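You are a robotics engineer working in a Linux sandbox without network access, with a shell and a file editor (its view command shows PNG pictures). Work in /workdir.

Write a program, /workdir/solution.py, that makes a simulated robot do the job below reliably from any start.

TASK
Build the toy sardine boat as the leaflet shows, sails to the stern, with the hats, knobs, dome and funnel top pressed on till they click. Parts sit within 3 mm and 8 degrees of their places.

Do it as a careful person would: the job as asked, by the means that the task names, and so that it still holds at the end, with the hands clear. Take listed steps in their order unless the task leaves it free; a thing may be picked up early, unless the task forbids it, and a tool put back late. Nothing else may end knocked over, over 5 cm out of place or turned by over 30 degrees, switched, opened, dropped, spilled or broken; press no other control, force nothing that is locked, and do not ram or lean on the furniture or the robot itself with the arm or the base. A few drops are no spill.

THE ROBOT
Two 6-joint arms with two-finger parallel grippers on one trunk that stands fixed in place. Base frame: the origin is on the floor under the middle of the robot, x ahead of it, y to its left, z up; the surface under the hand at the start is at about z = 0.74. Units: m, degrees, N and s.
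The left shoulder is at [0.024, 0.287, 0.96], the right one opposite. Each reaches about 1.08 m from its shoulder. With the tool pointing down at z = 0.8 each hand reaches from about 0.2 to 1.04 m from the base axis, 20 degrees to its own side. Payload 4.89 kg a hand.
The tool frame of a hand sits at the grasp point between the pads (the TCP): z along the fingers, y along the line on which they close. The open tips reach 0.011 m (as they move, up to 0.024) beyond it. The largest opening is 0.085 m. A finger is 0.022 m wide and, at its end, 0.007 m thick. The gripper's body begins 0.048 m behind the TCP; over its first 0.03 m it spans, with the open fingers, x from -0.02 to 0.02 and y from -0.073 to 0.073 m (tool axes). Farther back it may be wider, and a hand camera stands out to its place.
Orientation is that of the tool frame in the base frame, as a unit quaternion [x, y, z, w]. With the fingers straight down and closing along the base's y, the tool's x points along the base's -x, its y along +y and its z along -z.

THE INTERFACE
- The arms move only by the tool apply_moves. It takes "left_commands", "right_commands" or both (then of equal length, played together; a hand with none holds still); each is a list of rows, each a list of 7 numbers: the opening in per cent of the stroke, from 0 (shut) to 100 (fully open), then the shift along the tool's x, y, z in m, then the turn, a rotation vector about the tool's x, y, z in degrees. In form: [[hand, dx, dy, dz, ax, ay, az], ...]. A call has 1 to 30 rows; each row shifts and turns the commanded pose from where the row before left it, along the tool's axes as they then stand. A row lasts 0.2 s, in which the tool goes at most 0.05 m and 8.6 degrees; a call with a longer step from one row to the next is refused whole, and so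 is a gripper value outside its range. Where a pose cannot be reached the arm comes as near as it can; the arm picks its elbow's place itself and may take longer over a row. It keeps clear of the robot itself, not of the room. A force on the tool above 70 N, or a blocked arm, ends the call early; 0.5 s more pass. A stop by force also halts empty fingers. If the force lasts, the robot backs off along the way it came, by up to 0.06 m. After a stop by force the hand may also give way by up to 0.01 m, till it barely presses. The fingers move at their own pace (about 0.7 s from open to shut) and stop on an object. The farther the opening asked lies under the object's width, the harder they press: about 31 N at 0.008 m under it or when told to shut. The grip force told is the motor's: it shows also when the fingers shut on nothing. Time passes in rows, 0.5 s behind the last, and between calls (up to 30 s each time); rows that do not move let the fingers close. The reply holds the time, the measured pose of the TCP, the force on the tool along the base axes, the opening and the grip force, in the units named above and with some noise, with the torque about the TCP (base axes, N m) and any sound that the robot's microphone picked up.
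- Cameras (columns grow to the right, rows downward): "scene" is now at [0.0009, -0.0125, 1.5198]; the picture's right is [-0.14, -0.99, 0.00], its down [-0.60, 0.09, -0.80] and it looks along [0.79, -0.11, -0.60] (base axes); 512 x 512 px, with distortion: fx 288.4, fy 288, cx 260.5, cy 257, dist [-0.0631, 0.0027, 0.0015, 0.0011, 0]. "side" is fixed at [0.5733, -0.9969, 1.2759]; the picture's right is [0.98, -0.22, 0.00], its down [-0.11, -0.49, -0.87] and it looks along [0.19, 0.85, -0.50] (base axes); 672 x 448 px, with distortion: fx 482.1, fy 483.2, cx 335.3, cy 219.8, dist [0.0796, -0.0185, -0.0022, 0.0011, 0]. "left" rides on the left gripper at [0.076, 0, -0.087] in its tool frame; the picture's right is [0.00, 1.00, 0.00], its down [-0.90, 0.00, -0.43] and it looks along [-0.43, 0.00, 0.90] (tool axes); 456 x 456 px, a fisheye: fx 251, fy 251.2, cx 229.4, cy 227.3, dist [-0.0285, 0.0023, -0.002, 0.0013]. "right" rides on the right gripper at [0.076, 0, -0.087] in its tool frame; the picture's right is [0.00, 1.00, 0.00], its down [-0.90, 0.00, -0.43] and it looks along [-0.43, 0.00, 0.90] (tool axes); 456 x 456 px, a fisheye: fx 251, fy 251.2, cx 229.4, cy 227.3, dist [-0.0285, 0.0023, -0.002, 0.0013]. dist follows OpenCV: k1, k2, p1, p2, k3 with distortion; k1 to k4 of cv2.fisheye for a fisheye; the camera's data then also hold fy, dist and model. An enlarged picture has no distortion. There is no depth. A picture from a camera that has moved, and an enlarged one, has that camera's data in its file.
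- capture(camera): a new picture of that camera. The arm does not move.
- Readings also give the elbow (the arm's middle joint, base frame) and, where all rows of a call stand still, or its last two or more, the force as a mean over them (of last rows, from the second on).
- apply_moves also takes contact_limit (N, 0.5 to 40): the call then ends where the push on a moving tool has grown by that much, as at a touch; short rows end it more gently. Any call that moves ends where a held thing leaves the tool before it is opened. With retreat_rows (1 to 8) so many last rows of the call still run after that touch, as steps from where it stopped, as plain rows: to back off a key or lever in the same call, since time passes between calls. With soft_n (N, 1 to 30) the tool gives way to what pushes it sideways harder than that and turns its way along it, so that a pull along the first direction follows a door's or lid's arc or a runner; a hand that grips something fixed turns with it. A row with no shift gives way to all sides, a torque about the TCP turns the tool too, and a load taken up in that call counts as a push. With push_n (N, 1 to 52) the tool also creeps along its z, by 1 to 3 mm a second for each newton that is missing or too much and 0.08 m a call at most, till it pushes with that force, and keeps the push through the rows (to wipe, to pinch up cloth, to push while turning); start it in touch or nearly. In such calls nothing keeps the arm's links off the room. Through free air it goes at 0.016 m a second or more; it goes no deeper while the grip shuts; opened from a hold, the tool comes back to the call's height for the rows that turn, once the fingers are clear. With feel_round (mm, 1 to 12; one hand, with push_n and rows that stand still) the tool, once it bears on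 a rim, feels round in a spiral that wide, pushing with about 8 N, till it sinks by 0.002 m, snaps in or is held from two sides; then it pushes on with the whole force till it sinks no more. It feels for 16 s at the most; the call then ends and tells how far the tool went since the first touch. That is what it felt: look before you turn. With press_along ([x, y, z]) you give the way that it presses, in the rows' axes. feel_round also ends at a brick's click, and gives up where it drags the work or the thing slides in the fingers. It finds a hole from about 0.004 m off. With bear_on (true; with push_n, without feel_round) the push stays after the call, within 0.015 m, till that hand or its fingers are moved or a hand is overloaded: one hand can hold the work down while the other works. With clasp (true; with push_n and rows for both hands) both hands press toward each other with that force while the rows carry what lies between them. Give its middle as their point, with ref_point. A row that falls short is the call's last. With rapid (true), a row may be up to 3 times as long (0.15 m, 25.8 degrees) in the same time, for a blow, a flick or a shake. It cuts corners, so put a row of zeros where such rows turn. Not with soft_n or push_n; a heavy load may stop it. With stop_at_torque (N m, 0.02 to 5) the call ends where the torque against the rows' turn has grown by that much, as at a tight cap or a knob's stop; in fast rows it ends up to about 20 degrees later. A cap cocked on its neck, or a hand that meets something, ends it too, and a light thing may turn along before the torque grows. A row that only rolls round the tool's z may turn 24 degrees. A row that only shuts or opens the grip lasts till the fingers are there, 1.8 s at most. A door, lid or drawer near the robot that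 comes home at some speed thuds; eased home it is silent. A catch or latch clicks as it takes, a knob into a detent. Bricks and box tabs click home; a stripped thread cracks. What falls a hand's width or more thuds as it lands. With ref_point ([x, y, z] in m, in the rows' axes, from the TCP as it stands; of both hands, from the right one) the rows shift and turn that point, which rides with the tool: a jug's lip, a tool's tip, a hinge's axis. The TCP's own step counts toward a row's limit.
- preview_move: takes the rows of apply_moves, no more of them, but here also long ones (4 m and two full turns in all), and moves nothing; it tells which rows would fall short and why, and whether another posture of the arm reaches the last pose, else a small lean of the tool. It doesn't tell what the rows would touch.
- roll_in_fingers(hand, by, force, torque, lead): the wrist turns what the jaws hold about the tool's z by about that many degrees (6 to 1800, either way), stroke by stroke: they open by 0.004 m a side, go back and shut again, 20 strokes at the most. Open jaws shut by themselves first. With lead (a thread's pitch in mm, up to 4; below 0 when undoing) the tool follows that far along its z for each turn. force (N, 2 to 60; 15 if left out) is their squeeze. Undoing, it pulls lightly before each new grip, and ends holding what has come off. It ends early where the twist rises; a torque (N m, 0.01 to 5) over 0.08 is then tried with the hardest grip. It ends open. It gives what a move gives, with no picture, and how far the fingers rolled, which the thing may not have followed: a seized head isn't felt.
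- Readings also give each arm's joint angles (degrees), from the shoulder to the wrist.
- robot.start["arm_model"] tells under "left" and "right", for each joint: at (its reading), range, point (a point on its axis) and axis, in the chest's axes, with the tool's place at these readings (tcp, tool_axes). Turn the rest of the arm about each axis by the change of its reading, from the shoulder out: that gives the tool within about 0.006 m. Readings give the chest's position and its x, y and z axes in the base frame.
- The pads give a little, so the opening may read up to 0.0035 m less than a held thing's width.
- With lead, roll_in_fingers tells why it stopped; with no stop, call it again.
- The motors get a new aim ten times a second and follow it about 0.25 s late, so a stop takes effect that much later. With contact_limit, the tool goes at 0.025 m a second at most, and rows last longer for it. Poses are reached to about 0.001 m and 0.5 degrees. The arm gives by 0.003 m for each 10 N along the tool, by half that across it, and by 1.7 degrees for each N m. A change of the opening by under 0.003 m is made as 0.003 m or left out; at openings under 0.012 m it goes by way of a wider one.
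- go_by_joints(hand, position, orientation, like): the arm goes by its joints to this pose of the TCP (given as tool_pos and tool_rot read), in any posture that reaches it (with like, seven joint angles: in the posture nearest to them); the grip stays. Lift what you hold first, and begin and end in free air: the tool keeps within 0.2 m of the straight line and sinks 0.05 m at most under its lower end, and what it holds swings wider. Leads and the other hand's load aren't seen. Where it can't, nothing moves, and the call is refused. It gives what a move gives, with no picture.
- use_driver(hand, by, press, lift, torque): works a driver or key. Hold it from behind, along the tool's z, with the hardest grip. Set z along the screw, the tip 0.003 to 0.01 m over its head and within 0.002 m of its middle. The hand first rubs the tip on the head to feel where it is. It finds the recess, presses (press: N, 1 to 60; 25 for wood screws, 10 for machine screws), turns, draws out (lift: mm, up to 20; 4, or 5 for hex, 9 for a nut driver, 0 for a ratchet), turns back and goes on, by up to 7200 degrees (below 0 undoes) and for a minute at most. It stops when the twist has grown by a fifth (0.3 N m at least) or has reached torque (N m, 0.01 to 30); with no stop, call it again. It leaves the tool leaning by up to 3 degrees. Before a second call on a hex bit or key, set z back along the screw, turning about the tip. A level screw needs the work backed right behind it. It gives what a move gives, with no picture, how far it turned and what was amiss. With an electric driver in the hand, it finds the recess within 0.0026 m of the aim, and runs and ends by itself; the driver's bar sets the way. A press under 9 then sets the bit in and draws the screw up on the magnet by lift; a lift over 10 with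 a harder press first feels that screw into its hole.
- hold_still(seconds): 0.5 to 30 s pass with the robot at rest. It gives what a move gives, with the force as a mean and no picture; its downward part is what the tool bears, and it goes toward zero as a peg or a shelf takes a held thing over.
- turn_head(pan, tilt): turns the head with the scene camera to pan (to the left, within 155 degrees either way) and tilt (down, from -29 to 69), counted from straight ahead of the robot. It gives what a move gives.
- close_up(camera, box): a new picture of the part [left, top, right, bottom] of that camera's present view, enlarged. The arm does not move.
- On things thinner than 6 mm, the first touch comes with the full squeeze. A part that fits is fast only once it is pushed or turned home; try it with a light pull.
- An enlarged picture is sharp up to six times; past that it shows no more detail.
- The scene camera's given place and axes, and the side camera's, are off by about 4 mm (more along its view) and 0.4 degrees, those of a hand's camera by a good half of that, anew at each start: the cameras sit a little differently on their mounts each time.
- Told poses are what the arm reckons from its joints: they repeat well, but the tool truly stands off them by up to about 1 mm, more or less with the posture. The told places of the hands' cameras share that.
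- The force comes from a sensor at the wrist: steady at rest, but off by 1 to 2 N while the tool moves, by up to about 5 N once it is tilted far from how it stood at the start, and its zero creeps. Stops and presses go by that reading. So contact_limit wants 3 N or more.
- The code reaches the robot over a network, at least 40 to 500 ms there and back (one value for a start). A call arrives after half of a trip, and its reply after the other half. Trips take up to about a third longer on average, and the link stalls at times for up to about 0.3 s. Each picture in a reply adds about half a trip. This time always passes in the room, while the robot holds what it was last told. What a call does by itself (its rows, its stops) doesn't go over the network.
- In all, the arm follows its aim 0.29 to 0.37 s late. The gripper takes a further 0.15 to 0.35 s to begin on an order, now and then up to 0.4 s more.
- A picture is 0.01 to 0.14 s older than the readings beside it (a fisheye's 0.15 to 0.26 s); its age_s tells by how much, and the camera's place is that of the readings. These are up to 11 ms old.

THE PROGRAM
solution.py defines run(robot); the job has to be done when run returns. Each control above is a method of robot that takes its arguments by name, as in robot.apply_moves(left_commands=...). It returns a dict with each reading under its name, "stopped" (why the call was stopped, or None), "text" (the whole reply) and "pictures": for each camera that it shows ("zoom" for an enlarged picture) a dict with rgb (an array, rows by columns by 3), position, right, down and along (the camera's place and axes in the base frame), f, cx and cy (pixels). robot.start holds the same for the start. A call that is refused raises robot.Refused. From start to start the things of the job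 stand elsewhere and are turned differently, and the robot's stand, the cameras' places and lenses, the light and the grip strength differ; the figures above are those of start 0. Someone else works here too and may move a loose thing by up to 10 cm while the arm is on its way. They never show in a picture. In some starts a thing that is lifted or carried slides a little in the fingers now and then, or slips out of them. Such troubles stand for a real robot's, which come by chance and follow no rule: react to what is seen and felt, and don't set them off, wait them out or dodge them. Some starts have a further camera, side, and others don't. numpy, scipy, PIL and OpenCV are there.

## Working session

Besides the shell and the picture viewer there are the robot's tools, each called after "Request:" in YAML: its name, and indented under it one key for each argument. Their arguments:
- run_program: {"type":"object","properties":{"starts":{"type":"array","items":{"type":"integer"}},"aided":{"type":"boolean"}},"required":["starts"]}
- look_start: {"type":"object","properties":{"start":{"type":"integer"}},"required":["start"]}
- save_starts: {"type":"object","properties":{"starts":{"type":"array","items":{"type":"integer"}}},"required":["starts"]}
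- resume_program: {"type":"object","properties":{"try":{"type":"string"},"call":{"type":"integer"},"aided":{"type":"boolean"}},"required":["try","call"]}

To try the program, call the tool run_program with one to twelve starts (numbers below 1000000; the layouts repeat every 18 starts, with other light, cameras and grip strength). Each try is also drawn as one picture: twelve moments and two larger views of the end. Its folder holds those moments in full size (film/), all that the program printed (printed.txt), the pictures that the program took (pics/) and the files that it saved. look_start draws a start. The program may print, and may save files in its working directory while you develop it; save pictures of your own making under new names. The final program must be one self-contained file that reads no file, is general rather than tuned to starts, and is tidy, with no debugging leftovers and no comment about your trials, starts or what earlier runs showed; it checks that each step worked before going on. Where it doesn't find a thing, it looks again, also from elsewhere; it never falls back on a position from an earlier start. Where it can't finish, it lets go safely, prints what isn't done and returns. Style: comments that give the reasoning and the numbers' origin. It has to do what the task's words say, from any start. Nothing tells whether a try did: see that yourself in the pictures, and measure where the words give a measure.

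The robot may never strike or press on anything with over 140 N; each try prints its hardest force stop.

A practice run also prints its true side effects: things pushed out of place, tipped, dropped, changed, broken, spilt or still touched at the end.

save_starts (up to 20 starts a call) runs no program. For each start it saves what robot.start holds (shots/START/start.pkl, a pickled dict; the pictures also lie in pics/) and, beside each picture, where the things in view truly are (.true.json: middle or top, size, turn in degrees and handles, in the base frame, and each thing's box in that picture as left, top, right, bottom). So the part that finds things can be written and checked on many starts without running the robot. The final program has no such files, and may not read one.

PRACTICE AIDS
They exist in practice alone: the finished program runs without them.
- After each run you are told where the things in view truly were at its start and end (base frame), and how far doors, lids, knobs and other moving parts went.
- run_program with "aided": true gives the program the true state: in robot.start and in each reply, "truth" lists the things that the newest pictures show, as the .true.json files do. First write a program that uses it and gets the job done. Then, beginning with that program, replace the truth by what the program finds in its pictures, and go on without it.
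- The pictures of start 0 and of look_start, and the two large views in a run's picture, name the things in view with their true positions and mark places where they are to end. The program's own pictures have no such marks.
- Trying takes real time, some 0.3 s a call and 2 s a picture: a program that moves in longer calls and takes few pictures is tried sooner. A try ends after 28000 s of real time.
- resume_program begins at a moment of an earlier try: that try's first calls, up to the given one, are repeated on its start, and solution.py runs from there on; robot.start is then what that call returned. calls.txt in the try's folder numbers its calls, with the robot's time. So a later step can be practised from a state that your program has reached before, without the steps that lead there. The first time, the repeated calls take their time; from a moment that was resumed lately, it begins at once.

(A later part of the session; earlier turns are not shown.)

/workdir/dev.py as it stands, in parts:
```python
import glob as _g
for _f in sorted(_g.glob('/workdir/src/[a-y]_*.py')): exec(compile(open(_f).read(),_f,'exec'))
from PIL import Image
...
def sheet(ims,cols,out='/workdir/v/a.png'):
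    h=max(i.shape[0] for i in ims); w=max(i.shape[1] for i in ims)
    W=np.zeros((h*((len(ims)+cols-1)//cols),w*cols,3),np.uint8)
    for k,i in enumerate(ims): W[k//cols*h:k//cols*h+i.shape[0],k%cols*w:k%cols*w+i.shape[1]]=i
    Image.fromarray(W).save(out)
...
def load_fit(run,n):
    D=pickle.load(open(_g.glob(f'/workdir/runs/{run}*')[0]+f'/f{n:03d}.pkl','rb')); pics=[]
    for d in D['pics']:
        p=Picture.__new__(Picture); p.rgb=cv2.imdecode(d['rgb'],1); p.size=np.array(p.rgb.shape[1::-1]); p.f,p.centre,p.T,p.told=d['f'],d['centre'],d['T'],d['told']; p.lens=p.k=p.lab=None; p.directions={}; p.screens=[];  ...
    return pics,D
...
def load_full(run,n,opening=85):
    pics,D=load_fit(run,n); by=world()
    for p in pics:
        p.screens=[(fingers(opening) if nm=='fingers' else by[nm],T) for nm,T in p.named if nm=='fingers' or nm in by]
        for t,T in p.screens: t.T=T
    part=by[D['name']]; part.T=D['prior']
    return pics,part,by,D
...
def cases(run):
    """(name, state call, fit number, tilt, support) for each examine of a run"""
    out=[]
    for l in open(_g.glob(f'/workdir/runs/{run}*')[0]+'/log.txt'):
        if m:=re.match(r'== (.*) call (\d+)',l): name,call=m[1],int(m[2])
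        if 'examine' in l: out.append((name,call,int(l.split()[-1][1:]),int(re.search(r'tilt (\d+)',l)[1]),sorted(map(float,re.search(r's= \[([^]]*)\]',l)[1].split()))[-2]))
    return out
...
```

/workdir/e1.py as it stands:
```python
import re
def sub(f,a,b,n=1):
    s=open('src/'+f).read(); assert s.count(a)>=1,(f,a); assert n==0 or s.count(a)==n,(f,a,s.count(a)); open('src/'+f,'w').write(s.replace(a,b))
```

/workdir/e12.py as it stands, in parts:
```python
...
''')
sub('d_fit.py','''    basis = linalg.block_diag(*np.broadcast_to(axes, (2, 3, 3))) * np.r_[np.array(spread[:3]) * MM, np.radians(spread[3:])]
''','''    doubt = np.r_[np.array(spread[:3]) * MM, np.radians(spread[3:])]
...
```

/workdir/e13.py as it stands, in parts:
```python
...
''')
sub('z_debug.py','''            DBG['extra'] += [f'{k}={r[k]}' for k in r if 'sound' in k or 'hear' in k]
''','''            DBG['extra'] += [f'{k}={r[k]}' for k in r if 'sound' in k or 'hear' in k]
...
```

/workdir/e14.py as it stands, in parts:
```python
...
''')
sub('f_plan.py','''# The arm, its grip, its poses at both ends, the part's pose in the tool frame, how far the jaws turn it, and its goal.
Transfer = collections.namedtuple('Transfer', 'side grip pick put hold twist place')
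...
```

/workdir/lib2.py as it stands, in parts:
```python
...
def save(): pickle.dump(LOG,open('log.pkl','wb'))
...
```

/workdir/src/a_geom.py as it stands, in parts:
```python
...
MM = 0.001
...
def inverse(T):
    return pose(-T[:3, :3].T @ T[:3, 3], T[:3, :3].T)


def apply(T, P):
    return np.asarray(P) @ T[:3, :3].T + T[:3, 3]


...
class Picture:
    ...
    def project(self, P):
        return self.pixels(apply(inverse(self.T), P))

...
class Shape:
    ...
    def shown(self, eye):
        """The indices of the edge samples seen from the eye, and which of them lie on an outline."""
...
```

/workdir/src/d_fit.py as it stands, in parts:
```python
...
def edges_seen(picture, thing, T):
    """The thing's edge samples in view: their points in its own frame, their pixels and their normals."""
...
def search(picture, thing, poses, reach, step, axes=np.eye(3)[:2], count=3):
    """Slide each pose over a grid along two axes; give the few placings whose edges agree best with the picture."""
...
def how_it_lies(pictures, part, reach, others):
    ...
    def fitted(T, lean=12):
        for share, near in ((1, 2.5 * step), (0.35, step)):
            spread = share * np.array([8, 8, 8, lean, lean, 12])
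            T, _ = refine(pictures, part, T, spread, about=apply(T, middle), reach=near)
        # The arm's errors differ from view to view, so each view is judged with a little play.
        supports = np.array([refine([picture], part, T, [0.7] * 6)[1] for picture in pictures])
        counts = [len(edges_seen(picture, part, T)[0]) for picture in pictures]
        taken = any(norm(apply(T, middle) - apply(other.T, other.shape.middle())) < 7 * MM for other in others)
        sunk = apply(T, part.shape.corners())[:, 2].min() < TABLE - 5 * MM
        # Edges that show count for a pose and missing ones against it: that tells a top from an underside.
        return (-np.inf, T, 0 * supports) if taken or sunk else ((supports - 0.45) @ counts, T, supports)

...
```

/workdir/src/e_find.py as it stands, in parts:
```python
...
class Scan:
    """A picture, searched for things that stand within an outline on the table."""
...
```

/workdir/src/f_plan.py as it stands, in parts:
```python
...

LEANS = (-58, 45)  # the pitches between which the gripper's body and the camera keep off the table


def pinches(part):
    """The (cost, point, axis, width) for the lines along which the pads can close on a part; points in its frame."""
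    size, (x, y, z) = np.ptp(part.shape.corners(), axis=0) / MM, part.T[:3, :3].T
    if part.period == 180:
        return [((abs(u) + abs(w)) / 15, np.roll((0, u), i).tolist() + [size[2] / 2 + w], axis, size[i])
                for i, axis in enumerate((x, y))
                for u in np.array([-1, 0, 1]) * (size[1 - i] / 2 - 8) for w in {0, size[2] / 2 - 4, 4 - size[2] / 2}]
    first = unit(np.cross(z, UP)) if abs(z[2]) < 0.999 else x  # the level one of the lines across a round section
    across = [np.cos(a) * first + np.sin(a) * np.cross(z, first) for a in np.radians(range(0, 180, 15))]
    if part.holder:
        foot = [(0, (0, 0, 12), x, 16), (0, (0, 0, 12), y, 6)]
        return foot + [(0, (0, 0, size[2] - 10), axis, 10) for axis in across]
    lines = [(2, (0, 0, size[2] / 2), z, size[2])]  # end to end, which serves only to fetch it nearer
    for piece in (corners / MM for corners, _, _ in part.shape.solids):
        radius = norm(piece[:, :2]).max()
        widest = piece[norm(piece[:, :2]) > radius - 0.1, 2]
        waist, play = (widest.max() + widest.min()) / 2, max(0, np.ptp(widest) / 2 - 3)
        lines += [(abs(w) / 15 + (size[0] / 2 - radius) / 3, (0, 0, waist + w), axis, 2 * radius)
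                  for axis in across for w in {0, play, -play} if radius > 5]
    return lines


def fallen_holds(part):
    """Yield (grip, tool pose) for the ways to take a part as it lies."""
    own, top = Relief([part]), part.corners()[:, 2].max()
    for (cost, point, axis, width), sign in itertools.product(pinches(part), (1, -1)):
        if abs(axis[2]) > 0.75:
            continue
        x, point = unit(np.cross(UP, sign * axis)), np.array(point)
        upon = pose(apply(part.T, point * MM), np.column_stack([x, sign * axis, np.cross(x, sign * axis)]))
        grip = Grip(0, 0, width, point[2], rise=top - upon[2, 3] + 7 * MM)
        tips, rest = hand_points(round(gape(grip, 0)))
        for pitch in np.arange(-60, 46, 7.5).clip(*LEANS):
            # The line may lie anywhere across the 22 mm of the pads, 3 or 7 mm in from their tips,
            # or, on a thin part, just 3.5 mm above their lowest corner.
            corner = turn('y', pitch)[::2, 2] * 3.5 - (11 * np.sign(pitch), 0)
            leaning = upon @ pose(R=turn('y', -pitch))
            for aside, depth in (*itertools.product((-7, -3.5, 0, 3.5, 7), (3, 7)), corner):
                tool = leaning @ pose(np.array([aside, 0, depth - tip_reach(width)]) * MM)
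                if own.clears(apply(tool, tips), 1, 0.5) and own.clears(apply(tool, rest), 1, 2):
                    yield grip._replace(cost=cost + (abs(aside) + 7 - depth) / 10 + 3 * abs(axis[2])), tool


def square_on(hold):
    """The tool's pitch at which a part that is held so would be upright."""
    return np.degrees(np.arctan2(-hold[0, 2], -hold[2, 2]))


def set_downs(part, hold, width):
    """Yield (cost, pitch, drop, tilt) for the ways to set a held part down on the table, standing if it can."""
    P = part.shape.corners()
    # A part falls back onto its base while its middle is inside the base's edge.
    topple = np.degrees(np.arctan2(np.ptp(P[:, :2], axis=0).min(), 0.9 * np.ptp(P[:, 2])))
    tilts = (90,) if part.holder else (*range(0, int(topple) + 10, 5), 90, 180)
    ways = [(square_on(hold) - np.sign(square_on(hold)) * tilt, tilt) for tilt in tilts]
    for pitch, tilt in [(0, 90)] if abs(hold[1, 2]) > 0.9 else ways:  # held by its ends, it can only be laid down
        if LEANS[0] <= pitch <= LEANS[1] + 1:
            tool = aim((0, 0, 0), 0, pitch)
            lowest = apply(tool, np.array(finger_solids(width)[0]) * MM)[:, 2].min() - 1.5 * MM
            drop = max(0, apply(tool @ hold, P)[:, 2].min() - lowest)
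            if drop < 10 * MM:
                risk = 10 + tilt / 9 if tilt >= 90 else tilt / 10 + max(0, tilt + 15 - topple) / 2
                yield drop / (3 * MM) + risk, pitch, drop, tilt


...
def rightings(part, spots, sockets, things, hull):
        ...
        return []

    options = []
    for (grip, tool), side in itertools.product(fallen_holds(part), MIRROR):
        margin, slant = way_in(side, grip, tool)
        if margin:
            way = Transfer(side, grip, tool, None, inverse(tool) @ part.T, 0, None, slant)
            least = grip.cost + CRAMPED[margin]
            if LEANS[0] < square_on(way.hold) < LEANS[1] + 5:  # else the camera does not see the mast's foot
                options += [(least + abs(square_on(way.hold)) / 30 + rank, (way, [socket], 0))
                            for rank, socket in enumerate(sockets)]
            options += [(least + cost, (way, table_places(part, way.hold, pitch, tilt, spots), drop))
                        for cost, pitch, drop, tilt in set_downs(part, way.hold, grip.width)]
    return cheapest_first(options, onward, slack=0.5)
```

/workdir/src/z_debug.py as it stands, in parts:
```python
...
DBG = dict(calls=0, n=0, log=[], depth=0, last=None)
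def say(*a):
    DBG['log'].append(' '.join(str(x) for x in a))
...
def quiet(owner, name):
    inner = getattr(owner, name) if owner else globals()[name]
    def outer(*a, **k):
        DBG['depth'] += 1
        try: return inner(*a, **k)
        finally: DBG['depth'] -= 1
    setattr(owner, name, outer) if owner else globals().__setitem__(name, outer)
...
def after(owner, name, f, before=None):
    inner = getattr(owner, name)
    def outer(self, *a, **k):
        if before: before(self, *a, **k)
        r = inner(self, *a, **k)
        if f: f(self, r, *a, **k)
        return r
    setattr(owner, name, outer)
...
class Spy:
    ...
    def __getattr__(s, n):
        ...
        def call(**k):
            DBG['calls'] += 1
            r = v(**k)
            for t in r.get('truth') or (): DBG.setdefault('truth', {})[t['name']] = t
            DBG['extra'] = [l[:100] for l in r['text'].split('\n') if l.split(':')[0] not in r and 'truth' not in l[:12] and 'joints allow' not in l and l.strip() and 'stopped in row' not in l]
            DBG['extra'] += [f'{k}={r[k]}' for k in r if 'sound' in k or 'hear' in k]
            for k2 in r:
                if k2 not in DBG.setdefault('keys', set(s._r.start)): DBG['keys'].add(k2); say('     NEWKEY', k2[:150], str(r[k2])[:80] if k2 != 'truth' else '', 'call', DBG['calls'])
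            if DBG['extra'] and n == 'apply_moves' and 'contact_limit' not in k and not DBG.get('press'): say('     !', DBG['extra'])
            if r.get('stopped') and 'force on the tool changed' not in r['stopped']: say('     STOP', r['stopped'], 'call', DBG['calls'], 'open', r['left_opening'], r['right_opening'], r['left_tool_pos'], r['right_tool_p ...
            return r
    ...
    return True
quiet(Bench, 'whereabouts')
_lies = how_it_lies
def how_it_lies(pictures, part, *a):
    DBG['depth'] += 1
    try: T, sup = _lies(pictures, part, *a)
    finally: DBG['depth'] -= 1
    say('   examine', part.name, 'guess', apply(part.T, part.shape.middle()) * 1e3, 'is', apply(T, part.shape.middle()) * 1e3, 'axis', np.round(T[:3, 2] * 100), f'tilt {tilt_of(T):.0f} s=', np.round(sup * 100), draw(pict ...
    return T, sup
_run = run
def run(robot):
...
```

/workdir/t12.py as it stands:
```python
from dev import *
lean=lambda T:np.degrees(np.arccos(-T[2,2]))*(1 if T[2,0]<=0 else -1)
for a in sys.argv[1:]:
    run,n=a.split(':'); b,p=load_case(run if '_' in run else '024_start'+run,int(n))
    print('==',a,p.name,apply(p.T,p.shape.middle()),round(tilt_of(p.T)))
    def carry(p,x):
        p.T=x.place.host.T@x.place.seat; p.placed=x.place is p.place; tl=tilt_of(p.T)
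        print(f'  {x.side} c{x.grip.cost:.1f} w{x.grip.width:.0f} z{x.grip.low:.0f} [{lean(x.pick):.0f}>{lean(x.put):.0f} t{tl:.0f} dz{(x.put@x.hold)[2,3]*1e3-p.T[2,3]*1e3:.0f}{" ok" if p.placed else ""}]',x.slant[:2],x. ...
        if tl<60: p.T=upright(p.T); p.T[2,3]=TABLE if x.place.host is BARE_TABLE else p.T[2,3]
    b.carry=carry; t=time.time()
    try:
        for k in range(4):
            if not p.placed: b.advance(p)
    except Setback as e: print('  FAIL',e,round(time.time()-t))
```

View /workdir/v/a.png

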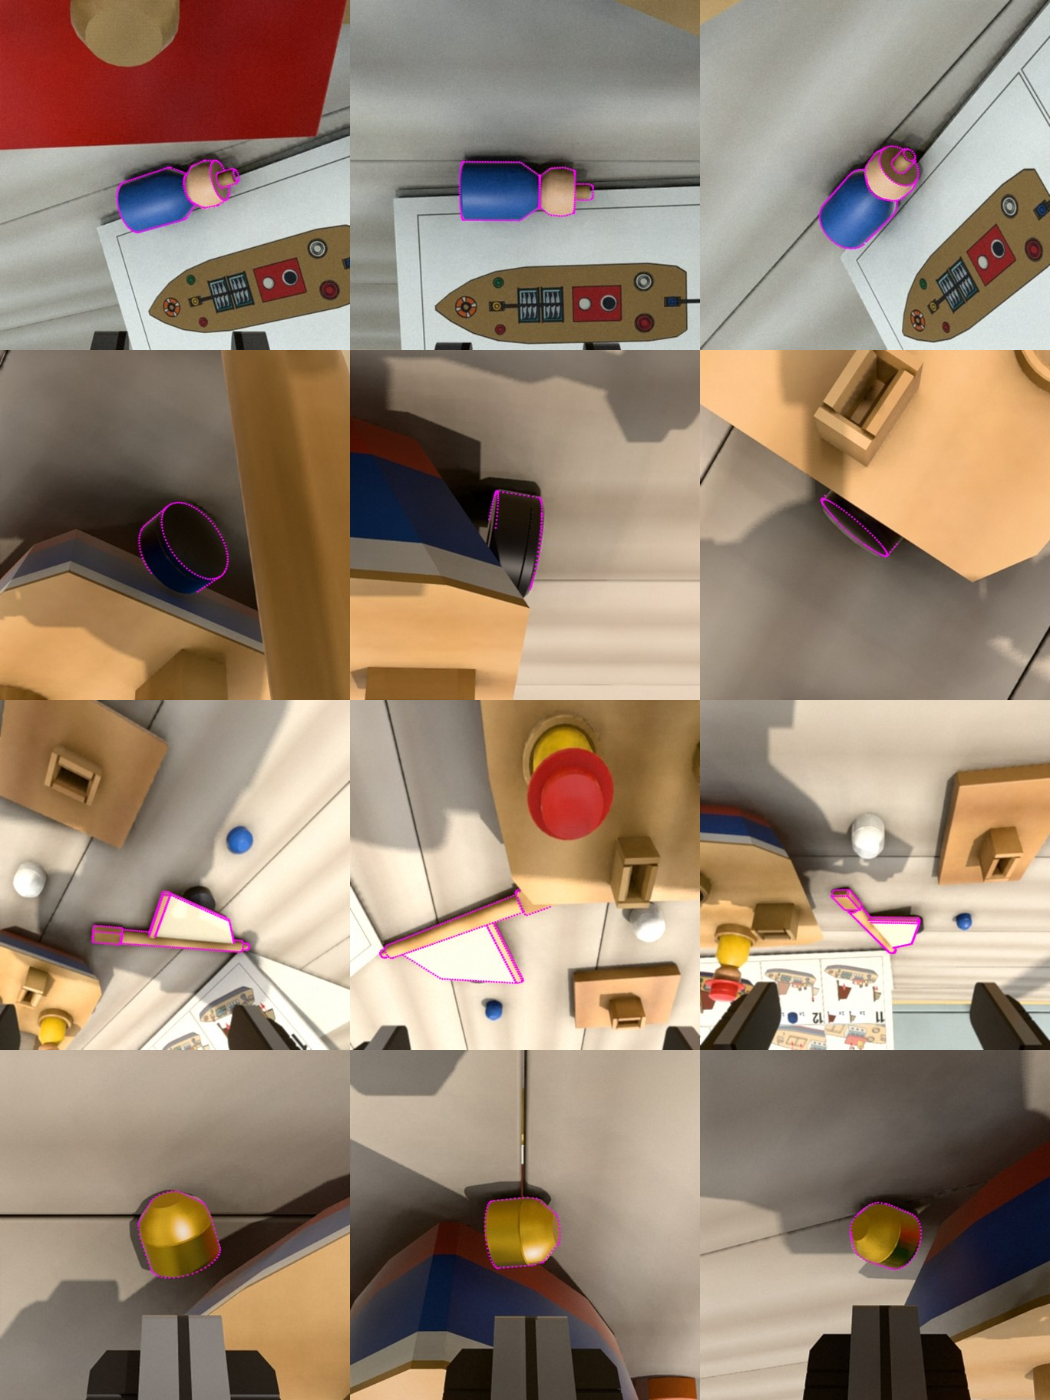

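```bash
cd /workdir; python3 - <<'E' > cases.txt
from dev import *
for run in [f'024_start{s}' for s in range(218,224)]+[f'028_start{s}' for s in range(224,230)]:
    for name,call,n,tilt,s in cases(run):
        if s>66 and tilt>8: print(f'{run}:{n}')
E
wc -l cases.txt; sed -i 's/^    b.carry=carry; t=time.time()/    b.carry=carry; t=time.time(); p.astray=False/' t12.py
cp -r src /tmp/src_before; sed 's#/workdir/src/#/tmp/src_before/#' dev.py > /tmp/dev.py; cp t12.py /tmp/t12.py
python3 - <<'E'
from e1 import sub
sub('f_plan.py','LEANS = (-58, 45)','LEANS = (-68, 49)')
sub('f_plan.py','np.arange(-60, 46, 7.5).clip(*LEANS)','(*np.arange(-67.5, 46, 7.5), LEANS[1])')
sub('f_plan.py','if LEANS[0] < square_on(way.hold) < LEANS[1] + 5:','if -58 < square_on(way.hold) < 50:')
sub('f_plan.py','if LEANS[0] <= pitch <= LEANS[1] + 1:','if LEANS[0] <= pitch <= LEANS[1]:')
E
timeout 500 python3 t12.py 028_start224:111 028_start224:115 028_start224:121 028_start224:133 028_start225:$(grep -m1 "examine funnel top.*tilt 179" runs/028_start225/log.txt | awk '{print substr($NF,2)}')
```

```text
102 cases.txt
== 028_start224:111 white hat [ 0.9  -0.31  0.75] 178
  right c0.8 w26 z1 [49>-64 t65 dz4] [0. 0.] table [0.68 0.06 0.75] 9
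  right c1.9 w18 z6 [-60>5 t0 dz0] [0. 0.] table [0.68 0.06 0.74] 19
  left c0.0 w18 z2 [0>0 t0 dz0 ok] [0. 0.] skipper [0.88 0.26 0.82] 20
== 028_start224:115 white hat [0.64 0.   0.75] 179
  right c0.8 w26 z1 [49>-65 t65 dz4] [0. 0.] table [0.68 0.06 0.75] 18
  right c1.9 w18 z6 [-60>5 t0 dz0] [0. 0.] table [0.68 0.06 0.74] 28
  left c0.0 w18 z2 [0>0 t0 dz0 ok] [0. 0.] skipper [0.88 0.26 0.82] 28
== 028_start224:121 white hat [0.7  0.06 0.75] 178
  left c0.8 w26 z1 [49>-64 t65 dz4] [0. 0.] table [0.68 0.06 0.75] 16
  left c1.9 w18 z6 [-60>5 t0 dz0] [0. 0.] table [0.68 0.06 0.74] 25
  left c0.0 w18 z2 [0>0 t0 dz0 ok] [0. 0.] skipper [0.88 0.26 0.82] 26
== 028_start224:133 white hat [0.66 0.04 0.75] 177
  right c0.7 w26 z1 [49>-63 t65 dz4] [0. 0.] table [0.68 0.06 0.75] 16
  right c1.9 w18 z6 [-60>5 t0 dz0] [0. 0.] table [0.68 0.06 0.74] 26
  left c0.0 w18 z2 [0>0 t0 dz0 ok] [0. 0.] skipper [0.88 0.26 0.82] 27
== 028_start225:041 funnel top [0.68 0.08 0.75] 179
  left c1.2 w25 z3 [-68>47 t65 dz4] [0. 0.] table [0.68 0.08 0.75] 13
  left c0.5 w25 z7 [-45>20 t0 dz1] [0. 0.] table [0.68 0.08 0.74] 20
  left c0.0 w25 z2 [0>0 t0 dz0 ok] [0. 0.] hull [0.89 0.15 0.86] 21
```

```bash
cd /workdir; cat > t29.py <<'E'
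from dev import *
rows=[]
for run in [f'024_start{s}' for s in range(218,224)]+[f'028_start{s}' for s in range(224,230)]:
    for name,call,n,tilt,s in cases(run):
        if s<55: continue
        pics,part,by,D=load_full(run,n); c=[]
        for p in pics:
            a=len(edges_seen(p,part,D['T'])[0]); p.screens=[]; c.append((a,len(edges_seen(p,part,D['T'])[0])))
        rows.append((sorted(a/max(1,b) for a,b in c)[-2],run,n,name,s,c))
for r in sorted(rows)[:12]: print(f'{r[0]:.2f}',*r[1:])
E
python3 t29.py
awk 'NR%3==0' cases.txt > sub.txt
(cd /workdir; OMP_NUM_THREADS=1 nohup python3 t12.py $(cat sub.txt) > o1.txt 2>&1 &) ; (cd /tmp; OMP_NUM_THREADS=1 nohup python3 t12.py $(cat /workdir/sub.txt) > /workdir/o2.txt 2>&1 &); sleep 1
```

```text
0.05 024_start219 168 main sail 68.0 [(32, 512), (27, 515), (0, 531)]
0.17 024_start223 168 mizzen sail 57.0 [(50, 358), (58, 337), (82, 343)]
0.22 028_start227 38 radar dome 63.0 [(45, 92), (16, 100), (34, 157)]
0.23 024_start222 146 red hat 66.0 [(0, 108), (38, 166), (37, 136)]
0.24 024_start219 131 mizzen sail 66.0 [(199, 306), (31, 237), (58, 238)]
0.63 028_start228 58 funnel top 69.0 [(118, 138), (93, 189), (90, 142)]
0.64 028_start228 52 funnel top 71.0 [(119, 138), (93, 188), (89, 140)]
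0.64 024_start223 6 cabin 98.0 [(171, 208), (212, 340), (217, 340)]
0.65 024_start223 93 lifebuoy 68.0 [(209, 222), (148, 227), (148, 227)]
0.70 028_start229 62 green lamp 94.0 [(64, 91), (63, 90), (58, 82)]
0.81 024_start222 37 funnel top 83.0 [(135, 166), (104, 137), (120, 137)]
0.86 024_start221 18 funnel 100.0 [(139, 162), (140, 163), (102, 112)]
```

```bash
cd /workdir; python3 - <<'E'
from e1 import sub
sub('d_fit.py','''        counts = [len(edges_seen(picture, part, T)[0]) for picture in pictures]
''','''        counts = [len(edges_seen(picture, part, T)[0]) for picture in pictures]
        whole = [len(part.shape.shown(apply(inverse(T), picture.T[:3, 3]))[0]) + 1 for picture in pictures]
        supports *= np.minimum(1, 2 * np.divide(counts, whole))  # a few edges that peep out may match by chance
''')
E
sleep 420; wc -l o1.txt o2.txt
```

```text
  113 o1.txt
  115 o2.txt
  228 total
```

```bash
cd /workdir; sleep 45; pgrep -f t12.py; python3 - <<'E'
import re
def load(f):
    o={}
    for l in open(f):
        if l.startswith('=='): k=l.split()[1][4:]+' '+l.split('[')[0].split(None,2)[2]; o[k]=[]
        else: o[k].append(re.search(r'\[(-?\d+>.*?)\]',l)[1] if '>' in l else l.strip()[:20])
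    return o
a,b=load('o2.txt'),load('o1.txt')
for k in a:
    if k in b and a[k]!=b[k]: print(k[5:],a[k][:2],len(a[k]),'=>',b[k][:2],len(b[k]))
print(len(a),len(b))
E
```

```text
Traceback (most recent call last):
  File "<stdin>", line 8, in <module>
  File "<stdin>", line 6, in load
UnboundLocalError: cannot access local variable 'k' where it is not associated with a value
```

```bash
cd /workdir; head -3 o1.txt o2.txt; python3 - <<'E'
import re
def load(f):
    o={};k=None
    for l in open(f):
        if l.startswith('=='): k=l.split()[1][4:]+' '+l.split('[')[0].split(None,2)[2]; o[k]=[]
        elif k: o[k].append(re.search(r'\[(-?\d+>.*?)\]',l)[1] if '>' in l else l.strip()[:20])
    return o
a,b=load('o2.txt'),load('o1.txt')
for k in a:
    if k in b and a[k]!=b[k]: print(k[5:],a[k][:2],len(a[k]),'=>',b[k][:2],len(b[k]))
print(len(a),len(b))
E
```

```text
==> o1.txt <==
== 024_start219:29 radar dome [ 0.65 -0.01  0.75] 91
  left c0.9 w20 z8 [23>-63 t5 dz1] [0. 0.] table [0.68 0.04 0.74] 5
  left c0.0 w20 z3 [15>15 t0 dz0 ok] [0. 0.] hull [0.89 0.07 0.84] 6

==> o2.txt <==
/tmp/t12.py:2: RuntimeWarning: invalid value encountered in arccos
  lean=lambda T:np.degrees(np.arccos(-T[2,2]))*(1 if T[2,0]<=0 else -1)
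== 024_start219:29 radar dome [ 0.65 -0.01  0.75] 91Traceback (most recent call last):
  File "<stdin>", line 8, in <module>
  File "<stdin>", line 6, in load
TypeError: 'NoneType' object is not subscriptable
```

```bash
cd /workdir; python3 - <<'E'
import re
def load(f):
    o={};k=None
    for l in open(f):
        if l.startswith('=='): k=l.split()[1][4:]+' '+l.split('[')[0].split(None,2)[2]; o[k]=[]
        elif k and l.startswith('  '): o[k].append(m[1] if (m:=re.search(r'\[(\S+>.*?)\]',l)) else l.strip()[:20])
    return o
a,b=load('o2.txt'),load('o1.txt')
for k in a:
    if k in b and a[k]!=b[k]: print(k[5:],a[k][:1],len(a[k]),'=>',b[k][:1],len(b[k]),b[k][-1][-2:])
print(len(a),len(b))
E
```

```text
219:29 radar dome  ['38>-53 t0 dz4'] 2 => ['23>-63 t5 dz1'] 2 ok
219:77 skipper  ['-45>44 t0 dz0'] 2 => ['23>-67 t0 dz0'] 2 ok
219:200 main sail  ['-40>-56 t90 dz0'] 3 => ['-40>-56 t90 dz0'] 3 ok
221:23 radar dome  ['21>-54 t20 dz7'] 2 => ['21>-64 t10 dz9'] 2 ok
222:43 funnel top  ['-53>38 t90 dz0'] 3 => ['-68>47 t65 dz4'] 3 ok
222:82 fore sardine block  ['-58>32 t0 dz0'] 2 => ['-60>30 t0 dz0'] 2 ok
223:60 funnel top  ['-53>37 t90 dz0'] 3 => ['-68>47 t65 dz4'] 3 ok
224:60 fore sardine block  ['-53>35 t90 dz0'] 3 => ['45>-67 t65 dz0'] 3 ok
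224:100 deckhand  ['30>-56 t5 dz1'] 2 => ['30>-61 t0 dz0'] 2 ok
224:121 white hat  ['-58>45 t75 dz1'] 3 => ['49>-64 t65 dz4'] 3 ok
225:41 funnel top  ['-53>38 t90 dz0'] 3 => ['-68>47 t65 dz4'] 3 ok
225:136 deckhand  ['38>-53 t0 dz0'] 2 => ['23>-68 t0 dz0'] 2 ok
226:53 funnel  ['38>-52 t0 dz0'] 2 => ['27>-67 t0 dz0'] 2 ok
226:146 skipper  ['16>-58 t5 dz0'] 2 => ['0>-66 t5 dz0'] 2 ok
228:36 radar dome  ['23>-57 t10 dz0'] 2 => ['23>-62 t5 dz1'] 2 ok
228:77 fore sardine block  ['38>-52 t90 dz0'] 3 => ['49>-66 t65 dz0'] 3 ok
228:179 mizzen sail  ['13>31 t90 dz0'] 3 => ['13>31 t90 dz0'] 3 ok
229:27 funnel  ['-15>-54 t50 dz7'] 2 => ['-15>-64 t40 dz9'] 2 ok
229:43 fore sardine block  ['-58>32 t0 dz0'] 2 => ['-53>37 t0 dz0'] 2 ok
229:84 deckhand  ['-38>43 t10 dz0'] 2 => ['-38>48 t5 dz0'] 2 ok
229:127 main sail  ['24>37 t90 dz0'] 3 => ['24>37 t90 dz0'] 3 ok
34 34
```

```bash
cd /workdir; python3 - <<'E'
from e1 import sub
sub('f_plan.py','''def pinches(part):''','''def overleaning(pitch):
    """The cost of the last few degrees of LEANS, at which the hand all but touches the table."""
    return max(0, -60 - pitch, pitch - 45) / 2


def pinches(part):''')
sub('f_plan.py','''                    yield grip._replace(cost=cost + (abs(aside) + 7 - depth) / 10 + 3 * abs(axis[2])), tool
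''','''                    awkward = (abs(aside) + 7 - depth) / 10 + 3 * abs(axis[2]) + overleaning(pitch)
                    yield grip._replace(cost=cost + awkward), tool
''')
sub('f_plan.py','yield drop / (3 * MM) + risk, pitch, drop, tilt','yield drop / (3 * MM) + risk + overleaning(pitch), pitch, drop, tilt')
E
timeout 500 python3 t12.py 028_start224:111 028_start224:121 024_start219:77 028_start224:60 028_start225:41 028_start226:146 028_start229:27 | grep -v "ok\]"; sed -n 1,200p mkres.py; grep -n "call 5[2-6]" runs/028_start224/log.txt | head; ls runs/028_start224/state5*
```

```text
== 028_start224:111 white hat [ 0.9  -0.31  0.75] 178
  right c0.4 w26 z1 [45>-63 t70 dz0] [0. 0.] table [0.68 0.06 0.75] 9
  right c0.4 w26 z1 [-60>0 t10 dz2] [0. 0.] table [0.68 0.06 0.74] 18
== 028_start224:121 white hat [0.7  0.06 0.75] 178
  left c0.4 w26 z1 [45>-63 t70 dz0] [0. 0.] table [0.68 0.06 0.75] 17
  left c0.4 w26 z1 [-60>0 t10 dz2] [0. 0.] table [0.68 0.06 0.74] 26
== 024_start219:77 skipper [0.71 0.07 0.75] 89
  right c0.4 w22 z11 [-45>44 t0 dz0] [0. 0.] table [0.68 0.08 0.74] 8
== 028_start224:60 fore sardine block [0.76 0.07 0.75] 177
  right c0.4 w50 z4 [-53>35 t90 dz0] [0. 0.] table [ 0.69 -0.08  0.75] 10
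  right c0.4 w50 z15 [-60>30 t0 dz0] [0. 0.] table [ 0.68 -0.08  0.74] 17
== 028_start225:41 funnel top [0.68 0.08 0.75] 179
  left c0.9 w25 z3 [45>-64 t70 dz3] [0. 0.] table [0.68 0.08 0.75] 12
  left c0.5 w25 z7 [-60>10 t0 dz0] [0. 0.] table [0.68 0.08 0.74] 21
== 028_start226:146 skipper [0.91 0.13 0.8 ] 71
  left c0.4 w22 z11 [0>-61 t10 dz0] [0. 0.] table [0.56 0.06 0.74] 7
== 028_start229:27 funnel [0.8  0.15 0.75] 89
  left c1.7 w24 z4 [-15>-64 t40 dz9] [-0.18 -0.2 ] table [0.68 0.31 0.75] 4
# mkres.py run:call:astray1,astray2[:skip,...] ... -> xs.py
import sys,base64,glob
out=''
for a in sys.argv[1:]:
    run,call,astray,*skip=a.split(':'); R=glob.glob(f'runs/{run}*')[0]
    clock=float(open(R+'/calls.txt').read().split('\n')[int(call)-1].split()[1])
    out+=f"STATES[{clock}] = ({base64.b64encode(open(R+f'/state{call}.pkl','rb').read()).decode()!r}, {astray.split(',')}, {skip[0].split(',') if skip else []})\n"; print(a,clock)
open('xs.py','w').write(out)
330:SETBACK test drop of white hat call 521
334:== white hat call 529 t=2116
336: pick white hat right [ 0.  26.   0.7  0.   0. ] tw 0 pitch -58 at [ 902.4 -308.5  751.3] call 535
341: put on table call 541
343:     STOP stopped in row 6 (right hand): the held thing left the tool; the commanded pose is now the measured one call 543 open 0.0275 0.0 [0.4187, 0.598, 1.0006] [0.6619, 0.0609, 0.7914]
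344:SETBACK the white hat has slipped call 543
348:== white hat call 551 t=2251
350: pick white hat right [ 0.  26.   0.7  0.   0. ] tw 0 pitch -58 at [642.5   1.7 751.3] call 557
355: put on table call 564
runs/028_start224/state510.pkl
runs/028_start224/state529.pkl
runs/028_start224/state551.pkl
runs/028_start224/state570.pkl
runs/028_start224/state594.pkl/workdir/t12.py:2: RuntimeWarning: invalid value encountered in arccos
  lean=lambda T:np.degrees(np.arccos(-T[2,2]))*(1 if T[2,0]<=0 else -1)
```

```bash
cd /workdir; python3 - <<'E'
from e1 import sub
sub('f_plan.py','range(0, int(topple) + 10, 5)','range(0, int(topple), 5)')
sub('z_debug.py','''quiet(Bench, 'whereabouts')
''','''quiet(Bench, 'whereabouts')
after(Bench, 'inspect', None, lambda s: (say('inspect'), DBG.update(insp=1)))
_likeness = Scan.likeness
def _lk(s, thing, T):
    r = _likeness(s, thing, T)
    if DBG.get('insp') and not DBG['depth']: say(f'     likeness {r:.2f} n', len(edges_seen(s.picture, thing, thing.T)[0]))
    return r
Scan.likeness = _lk
''')
E
timeout 500 python3 t12.py 028_start224:111  028_start225:41 2>/dev/null| grep -v "ok\]"; python3 mkres.py "028_start224:529:white hat"; ./mk.sh x5.py xs.py; sed -n 527,531p runs/028_start224/calls.txt
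```

```text
== 028_start224:111 white hat [ 0.9  -0.31  0.75] 178
  right c2.8 w26 z1 [49>-64 t65 dz4] [0. 0.] table [0.68 0.06 0.75] 10
  right c1.9 w18 z6 [-60>5 t0 dz0] [0. 0.] table [0.68 0.06 0.74] 19
== 028_start225:41 funnel top [0.68 0.08 0.75] 179
  right c0.9 w25 z3 [-53>38 t90 dz0] [0. 0.] table [0.68 0.08 0.75] 13
  left c1.2 w25 z7 [30>-60 t0 dz0] [0. 0.] table [0.68 0.08 0.74] 20
028_start224:529:white hat 1538.6
2452 solution.py
527 1538.1 s close_up
528 1538.4 s close_up
529 1538.6 s close_up
530 1561.6 s apply_moves
531 1561.7 s close_up
```

Request:
resume_program:
  try: "028_start224"
  call: 529

```text
start 224: the program ran to its end; ended at 1984 s after 180 calls; force stops 0; side effects: none; picture: runs/034_start224/film.png
truly, at the start (base frame, m): boat hull middle [0.902, 0.122, 0.805], turned -94.0 degrees; boat cabin middle [0.719, 0.438, 0.752], turned 173.0 degrees; boat wheelhouse middle [0.721, 0.152, 0.751], turned -113.0 degrees; wheelhouse roof middle [0.704, 0.275, 0.744], turned 45.0 degrees; boat funnel middle [0.735, 0.565, 0.753], turned 170.0 degrees; red boat lamp middle [0.788, 0.375, 0.749], turned 111.0 degrees; green boat lamp middle [0.659, 0.135, 0.749], turned -127.0 degrees; boat lifebuoy middle [0.701, 0.03, 0.744], turned 31.0 degrees; sardine block middle [0.734, -0.271, 0.749], turned 13.0 degrees; sardine block middle [0.711, -0.075, 0.749], turned 152.0 degrees; toy skipper middle [0.797, -0.006, 0.764], turned -29.0 degrees; toy deckhand middle [0.72, -0.368, 0.764], turned -37.0 degrees; main sail middle [0.938, -0.174, 0.844], turned 170.0 degrees; mizzen sail middle [0.855, 0.447, 0.82], turned 159.0 degrees; funnel top middle [0.913, 0.527, 0.746], turned 176.0 degrees; radar dome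 middle [0.679, 0.373, 0.751], turned -72.0 degrees
truly, at the end (base frame, m): boat hull middle [0.902, 0.122, 0.805], turned -94.0 degrees; boat cabin middle [0.906, 0.181, 0.794], turned 87.0 degrees; boat wheelhouse middle [0.905, 0.182, 0.817], turned -94.0 degrees; wheelhouse roof middle [0.905, 0.181, 0.832], turned 86.0 degrees; boat funnel middle [0.907, 0.201, 0.849], turned 131.0 degrees; red boat lamp middle [0.933, 0.024, 0.791], turned -25.0 degrees; green boat lamp middle [0.857, 0.028, 0.791], turned -135.0 degrees; boat lifebuoy middle [0.893, -0.027, 0.786], turned -62.0 degrees; sardine block middle [0.901, 0.111, 0.791], turned -94.0 degrees; sardine block middle [0.899, 0.074, 0.791], turned 86.0 degrees; toy skipper middle [0.878, 0.258, 0.806], turned -104.0 degrees; toy deckhand middle [0.943, 0.253, 0.806], turned 86.0 degrees; main sail middle [0.899, 0.073, 0.874], turned -94.0 degrees; mizzen sail middle [0.915, 0.324, 0.85], turned -94.0 degrees; funnel top middle [0.907, 0.201, 0.868], turned 152.0 degrees; radar dome middle [0.904, 0.163, 0.847], turned -138.0 degrees
The boat is built.
```

```bash
cd /workdir; grep -E "^(==|SETBACK|ERROR| pick|   examine| put on| top|inspect|end)|NEWKEY" runs/034_start224/log.txt | cut -c1-150; awk '/^inspect/{f=1} f' runs/034_start224/log.txt | paste - - | cut -c1-150; python3 - <<'E'
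from dev import *
import glob
f=sorted(glob.glob('runs/034_start224/f*.pkl'))[-1]; pics,D=load_fit('034_start224',int(f[-7:-4])); p=pics[0]
uv=p.project(np.array([0.902,0.122,0.85])).astype(int); im=p.rgb[max(0,uv[1]-230):uv[1]+170,uv[0]-300:uv[0]+300]
Image.fromarray(cv2.resize(im,None,fx=1.7,fy=1.7,interpolation=cv2.INTER_CUBIC)).save('v/a.png'); print(p.rgb.shape)
E
```

```text
     NEWKEY left_mean force [0.75, 0.9, -0.06] call 1
     NEWKEY right_mean force [0.75, 0.72, -1.27] call 1
     NEWKEY taken  call 2
     NEWKEY 5.00 times; it has an f, cx and cy of its own  call 7
     NEWKEY 4.74 times; it has an f, cx and cy of its own  call 8
     NEWKEY 4.68 times; it has an f, cx and cy of its own  call 9
== white hat call 10 t=20
     NEWKEY right joints allow a turn about the tool's z of [20.0, -320.0] call 11
     NEWKEY 3.18 times; it has an f, cx and cy of its own  call 12
     NEWKEY 3.56 times; it has an f, cx and cy of its own  call 14
     NEWKEY 3.48 times; it has an f, cx and cy of its own  call 16
   examine white hat guess [ 903.1 -309.5  745.6] is [ 902.6 -308.7  746.4] axis [   1.   -2. -100.] tilt 178 s= [88. 71. 62.] f003
 pick white hat right [ 0.  26.   0.7  0.   0. ] tw 0 pitch 49 at [ 902.6 -308.5  751.3] call 16
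     NEWKEY 4.58 times; it has an f, cx and cy of its own  call 18
 put on table call 22
     NEWKEY 5.53 times; it has an f, cx and cy of its own  call 25
     NEWKEY stopped in row 13 (right hand) the force on the tool changed by as much as was asked; the commanded pose now li call 27
== white hat call 29 t=105
     NEWKEY 3.38 times; it has an f, cx and cy of its own  call 31
     NEWKEY 3.73 times; it has an f, cx and cy of its own  call 33
     NEWKEY 3.70 times; it has an f, cx and cy of its own  call 35
   examine white hat guess [677.8  62.  753.9] is [666.3  77.5 746.6] axis [   1.   -1. -100.] tilt 179 s= [86. 70. 71.] f009
 pick white hat right [ 0.  26.   0.7  0.   0. ] tw 0 pitch -67 at [666.3  77.6 751.2] call 35
     NEWKEY 4.38 times; it has an f, cx and cy of its own  call 38
 put on table call 42
     NEWKEY stopped in row 4 (right hand) the held thing left the tool; the commanded pose is now the measured one call 43
SETBACK the white hat has slipped call 43
== white hat call 51 t=200
     NEWKEY 3.31 times; it has an f, cx and cy of its own  call 53
     NEWKEY 3.58 times; it has an f, cx and cy of its own  call 55
     NEWKEY 3.72 times; it has an f, cx and cy of its own  call 57
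   examine white hat guess [687.2  38.4 745.5] is [686.4  38.4 746.8] axis [  0.  -0. 100.] tilt 0 s= [81. 87. 91.] f013
 pick white hat left [ 0.  17.6  2.5  0.   0. ] tw 0 pitch -0 at [686.4  38.4 740. ] call 57
     NEWKEY left joints allow a turn about the tool's z of [160.0, -180.0] call 59
     NEWKEY 4.90 times; it has an f, cx and cy of its own  call 60
 put on skipper call 64
     NEWKEY 5.42 times; it has an f, cx and cy of its own  call 66
     NEWKEY heard snap call 69
== red hat call 72 t=296
 pick red hat left [ 0.  17.6  2.5  0.   0. ] tw 0 pitch 35 at [ 771.2 -335.6  740. ] call 72
     NEWKEY 4.42 times; it has an f, cx and cy of its own  call 74
 put on deckhand call 78
     NEWKEY 4.97 times; it has an f, cx and cy of its own  call 80
== mizzen sail call 89 t=364
 pick mizzen sail left [180.  10. 105.   0.   0.] tw 0 pitch 14 at [832.5 455.4 752.1] call 89
     NEWKEY 5.88 times; it has an f, cx and cy of its own  call 92
     NEWKEY 3.07 times; it has an f, cx and cy of its own  call 93
 put on hull call 97
     NEWKEY 3.24 times; it has an f, cx and cy of its own  call 99
     NEWKEY 2.42 times; it has an f, cx and cy of its own  call 100
     NEWKEY 3.02 times; it has an f, cx and cy of its own  call 102
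     NEWKEY 2.20 times; it has an f, cx and cy of its own  call 103
     NEWKEY 3.05 times; it has an f, cx and cy of its own  call 105
     NEWKEY 5.87 times; it has an f, cx and cy of its own  call 113
     NEWKEY 2.68 times; it has an f, cx and cy of its own  call 114
== main sail call 114 t=447
 pick main sail right [180.  10. 155.   0.   0.] tw 0 pitch 34 at [ 887.9 -165.8  752. ] call 114
     NEWKEY 2.93 times; it has an f, cx and cy of its own  call 117
     NEWKEY 1.88 times; it has an f, cx and cy of its own  call 119
 put on hull call 123
     NEWKEY 2.40 times; it has an f, cx and cy of its own  call 125
     NEWKEY 1.49 times; it has an f, cx and cy of its own  call 126
     NEWKEY 5.89 times; it has an f, cx and cy of its own  call 133
     NEWKEY 1.78 times; it has an f, cx and cy of its own  call 134
== blue knob call 134 t=498
 pick blue knob left [ 0.  15.   1.5  0.   0. ] tw 0 pitch 0 at [751.6 370.5 740. ] call 134
     NEWKEY 5.83 times; it has an f, cx and cy of its own  call 137
 put on mizzen sail call 141
     NEWKEY 5.77 times; it has an f, cx and cy of its own  call 143
== gold knob call 154 t=539
 pick gold knob left [ 0.  15.   1.5  0.   0. ] tw 0 pitch 15 at [ 740.6 -210.8  740. ] call 154
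 put on main sail call 160
     NEWKEY 5.31 times; it has an f, cx and cy of its own  call 162
     NEWKEY 2.95 times; it has an f, cx and cy of its own  call 163
inspect
     NEWKEY 4.70 times; it has an f, cx and cy of its own  call 178
     NEWKEY 4.52 times; it has an f, cx and cy of its own  call 179
end 180 592
inspect	     NEWKEY 4.70 times; it has an f, cx and cy of its own  call 178
     NEWKEY 4.52 times; it has an f, cx and cy of its own  call 179	   locate boat s=0.77 d= [ 0.4 -0.5 -0.  -0.   0.   0.2] f080
   locate cabin s=0.97 d= [ 0.5 -0.3 -0.9  0.2  2.5  0.2] f081	     likeness 0.72 n 227
   locate wheelhouse s=0.72 d= [-0.2  0.2  0.  -0.2  0.1  0.2] f082	     likeness 0.32 n 82
   locate roof s=0.73 d= [-0.1 -0.3 -1.   0.7  0.2  0.6] f083	     likeness 1.00 n 246
   locate funnel s=1.00 d= [-0.3 -0.3  0.3 -0.2 -0.3 -0.1] f084	     likeness 1.00 n 83
   locate radar dome s=1.00 d= [ 0.2  0.   0.5 -0.2 -0.4  0.1] f085	     likeness 0.97 n 96
   locate funnel top s=0.95 d= [ 1.6  0.5 -0.8 -0.5  0.1  0.1] f086	     likeness 0.97 n 140
   locate aft sardine block s=0.94 d= [-0.   1.1 -0.2  0.1  0.2  0.2] f087	     likeness 0.88 n 163
   locate fore sardine block s=0.98 d= [ 0.3  0.5 -0.1 -0.1 -0.1  0.1] f088	     likeness 0.99 n 163
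   locate lifebuoy s=0.93 d= [ 0.1  0.4  0.8 -0.1 -0.5  0.1] f089	     likeness 1.00 n 214
   locate green lamp s=1.00 d= [ 0.3  0.1 -0.8  0.1  0.6  0. ] f090	     likeness 1.00 n 89
   locate red lamp s=0.99 d= [-2.1  0.1  0.8 -0.6  0.2 -0.1] f091	     likeness 0.00 n 42
   locate skipper s=0.99 d= [-1.  -0.9 -1.  -0.8  3.   0.1] f092	     likeness 1.00 n 104
   locate deckhand s=0.99 d= [ 0.2 -0.1 -0.6 -0.   0.6  0. ] f093	     likeness 1.00 n 104
   locate white hat s=0.96 d= [-0.5 -1.   0.1  0.2 -0.8  0. ] f094	     likeness 1.00 n 175
   locate red hat s=0.96 d= [ 1.3 -0.1 -0.4 -0.2  1.2  0. ] f095	     likeness 1.00 n 174
   locate mizzen sail s=0.95 d= [-0.2  0.1 -0.2  0.2  0.7 -1.1] f096	     likeness 0.82 n 270
   locate main sail s=0.94 d= [-0.   0.3 -0.6  0.1  0.7 -0.2] f097	     likeness 0.66 n 508
   locate blue knob s=0.98 d= [ 2.2 -0.3 -1.1 -0.2  0.2  0. ] f098	     likeness 1.00 n 72
   locate gold knob s=1.00 d= [ 2.8 -0.1 -1.3 -0.2  0.6 -0.1] f099	     likeness 1.00 n 72
end 180 592	
(721, 1679, 3)
```

View /workdir/v/a.png

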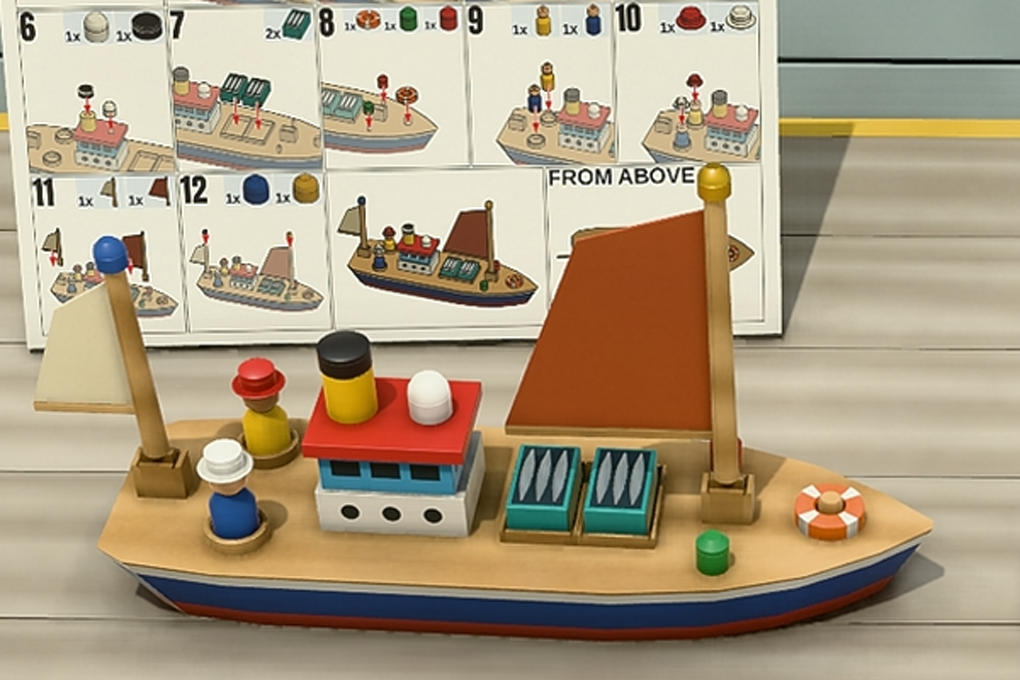

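```bash
cd /workdir; sed -i "s/if k2 not in DBG.setdefault('keys', set(s._r.start)):/if k2 not in DBG.setdefault('keys', set(s._r.start)) and 'times; it has' not in k2 and 'joints allow' not in k2 and 'stopped in row' not in k2:/" src/z_debug.py; awk '/== white hat call 10/{f=1} /== white hat call 51/{f=0} f' runs/034_start224/log.txt | grep -v "times; it" | cut -c1-230; python3 - <<'E'
from dev import *
ims=[np.array(Image.open(f'runs/034_start224/f{n:03d}.jpg')) for n in (4,5,6,10)]
sheet([cv2.resize(i,None,fx=500/i.shape[1],fy=500/i.shape[1]) for i in ims],2)
E
```

```text
== white hat call 10 t=20
     NEWKEY right joints allow a turn about the tool's z of [20.0, -320.0] call 11
   examine white hat guess [ 903.1 -309.5  745.6] is [ 902.6 -308.7  746.4] axis [   1.   -2. -100.] tilt 178 s= [88. 71. 62.] f003
 pick white hat right [ 0.  26.   0.7  0.   0. ] tw 0 pitch 49 at [ 902.6 -308.5  751.3] call 16
   locate white hat s=0.63 d= [ 0.1 -1.1  0.8  0.   0.  -0.7] f004
     r n=5 [4]  z=768.1 short [0.2 0.3 0.3] F [ 3.   0.8 -2.9] open 36.7
     r n=2   z=768.2 short [0.2 0.2 0.4] F [ 3.   1.2 -2.5] open 23.9
   load 0.70
 put on table call 22
   refine white hat s=0.55 d= [ 0.2 -0.1 -0.1  0.6  0.3  0.1] f005
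   refine white hat s=0.67 d= [-3.2  6.  -8.   4.2  2.9 -0.3] f006
   refine white hat s=0.68 d= [-3.2  6.  -8.   4.3  2.9 -0.3] f007
   refine white hat s=0.49 d= [-2.9  5.3 -7.1 15.9  9.1  0.2] f008
     NEWKEY stopped in row 13 (right hand) the force on the tool changed by as much as was asked; the commanded pose now li call 27
     r n=14 [5] stop z=760.6 short [-0.8  0.3  3.9] F [ 5.7  1.8 -1.8] open 23.9
== white hat call 29 t=105
   examine white hat guess [677.8  62.  753.9] is [666.3  77.5 746.6] axis [   1.   -1. -100.] tilt 179 s= [86. 70. 71.] f009
 pick white hat right [ 0.  26.   0.7  0.   0. ] tw 0 pitch -67 at [666.3  77.6 751.2] call 35
   locate white hat s=0.88 d= [-0.7  0.3  0.1  0.   0.  -0.7] f010
     r n=5 [4]  z=765.0 short [-0.1  0.4 -0.2] F [ 5.3  2.3 -4.7] open 36.0
     r n=2   z=765.0 short [-0.1  0.4 -0.2] F [ 5.4  2.3 -4.5] open 23.9
   load 1.30
 put on table call 42
     NEWKEY stopped in row 4 (right hand) the held thing left the tool; the commanded pose is now the measured one call 43
     STOP stopped in row 4 (right hand): the held thing left the tool; the commanded pose is now the measured one call 43 open 0.0275 0.0 [0.4187, 0.5981, 1.0006] [0.6766, 0.0643, 0.8722]
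SETBACK the white hat has slipped call 43
   locate boat s=0.78 d= [-0.  0. -0. -0.  0.  0.] f011
found f012 mizzen sail:0.45 main sail:0.45
survey hull=902,121,-94 leaflet=1102,207,3 cabin=906,181,-94 wheelhouse=906,181,-94 roof=906,181,-94 funnel=907,200,-94 radar dome=905,162,-94 funnel top=907,200,-94 aft sardine block=901,109,-94 fore sardine block=899,73,-94 life
```

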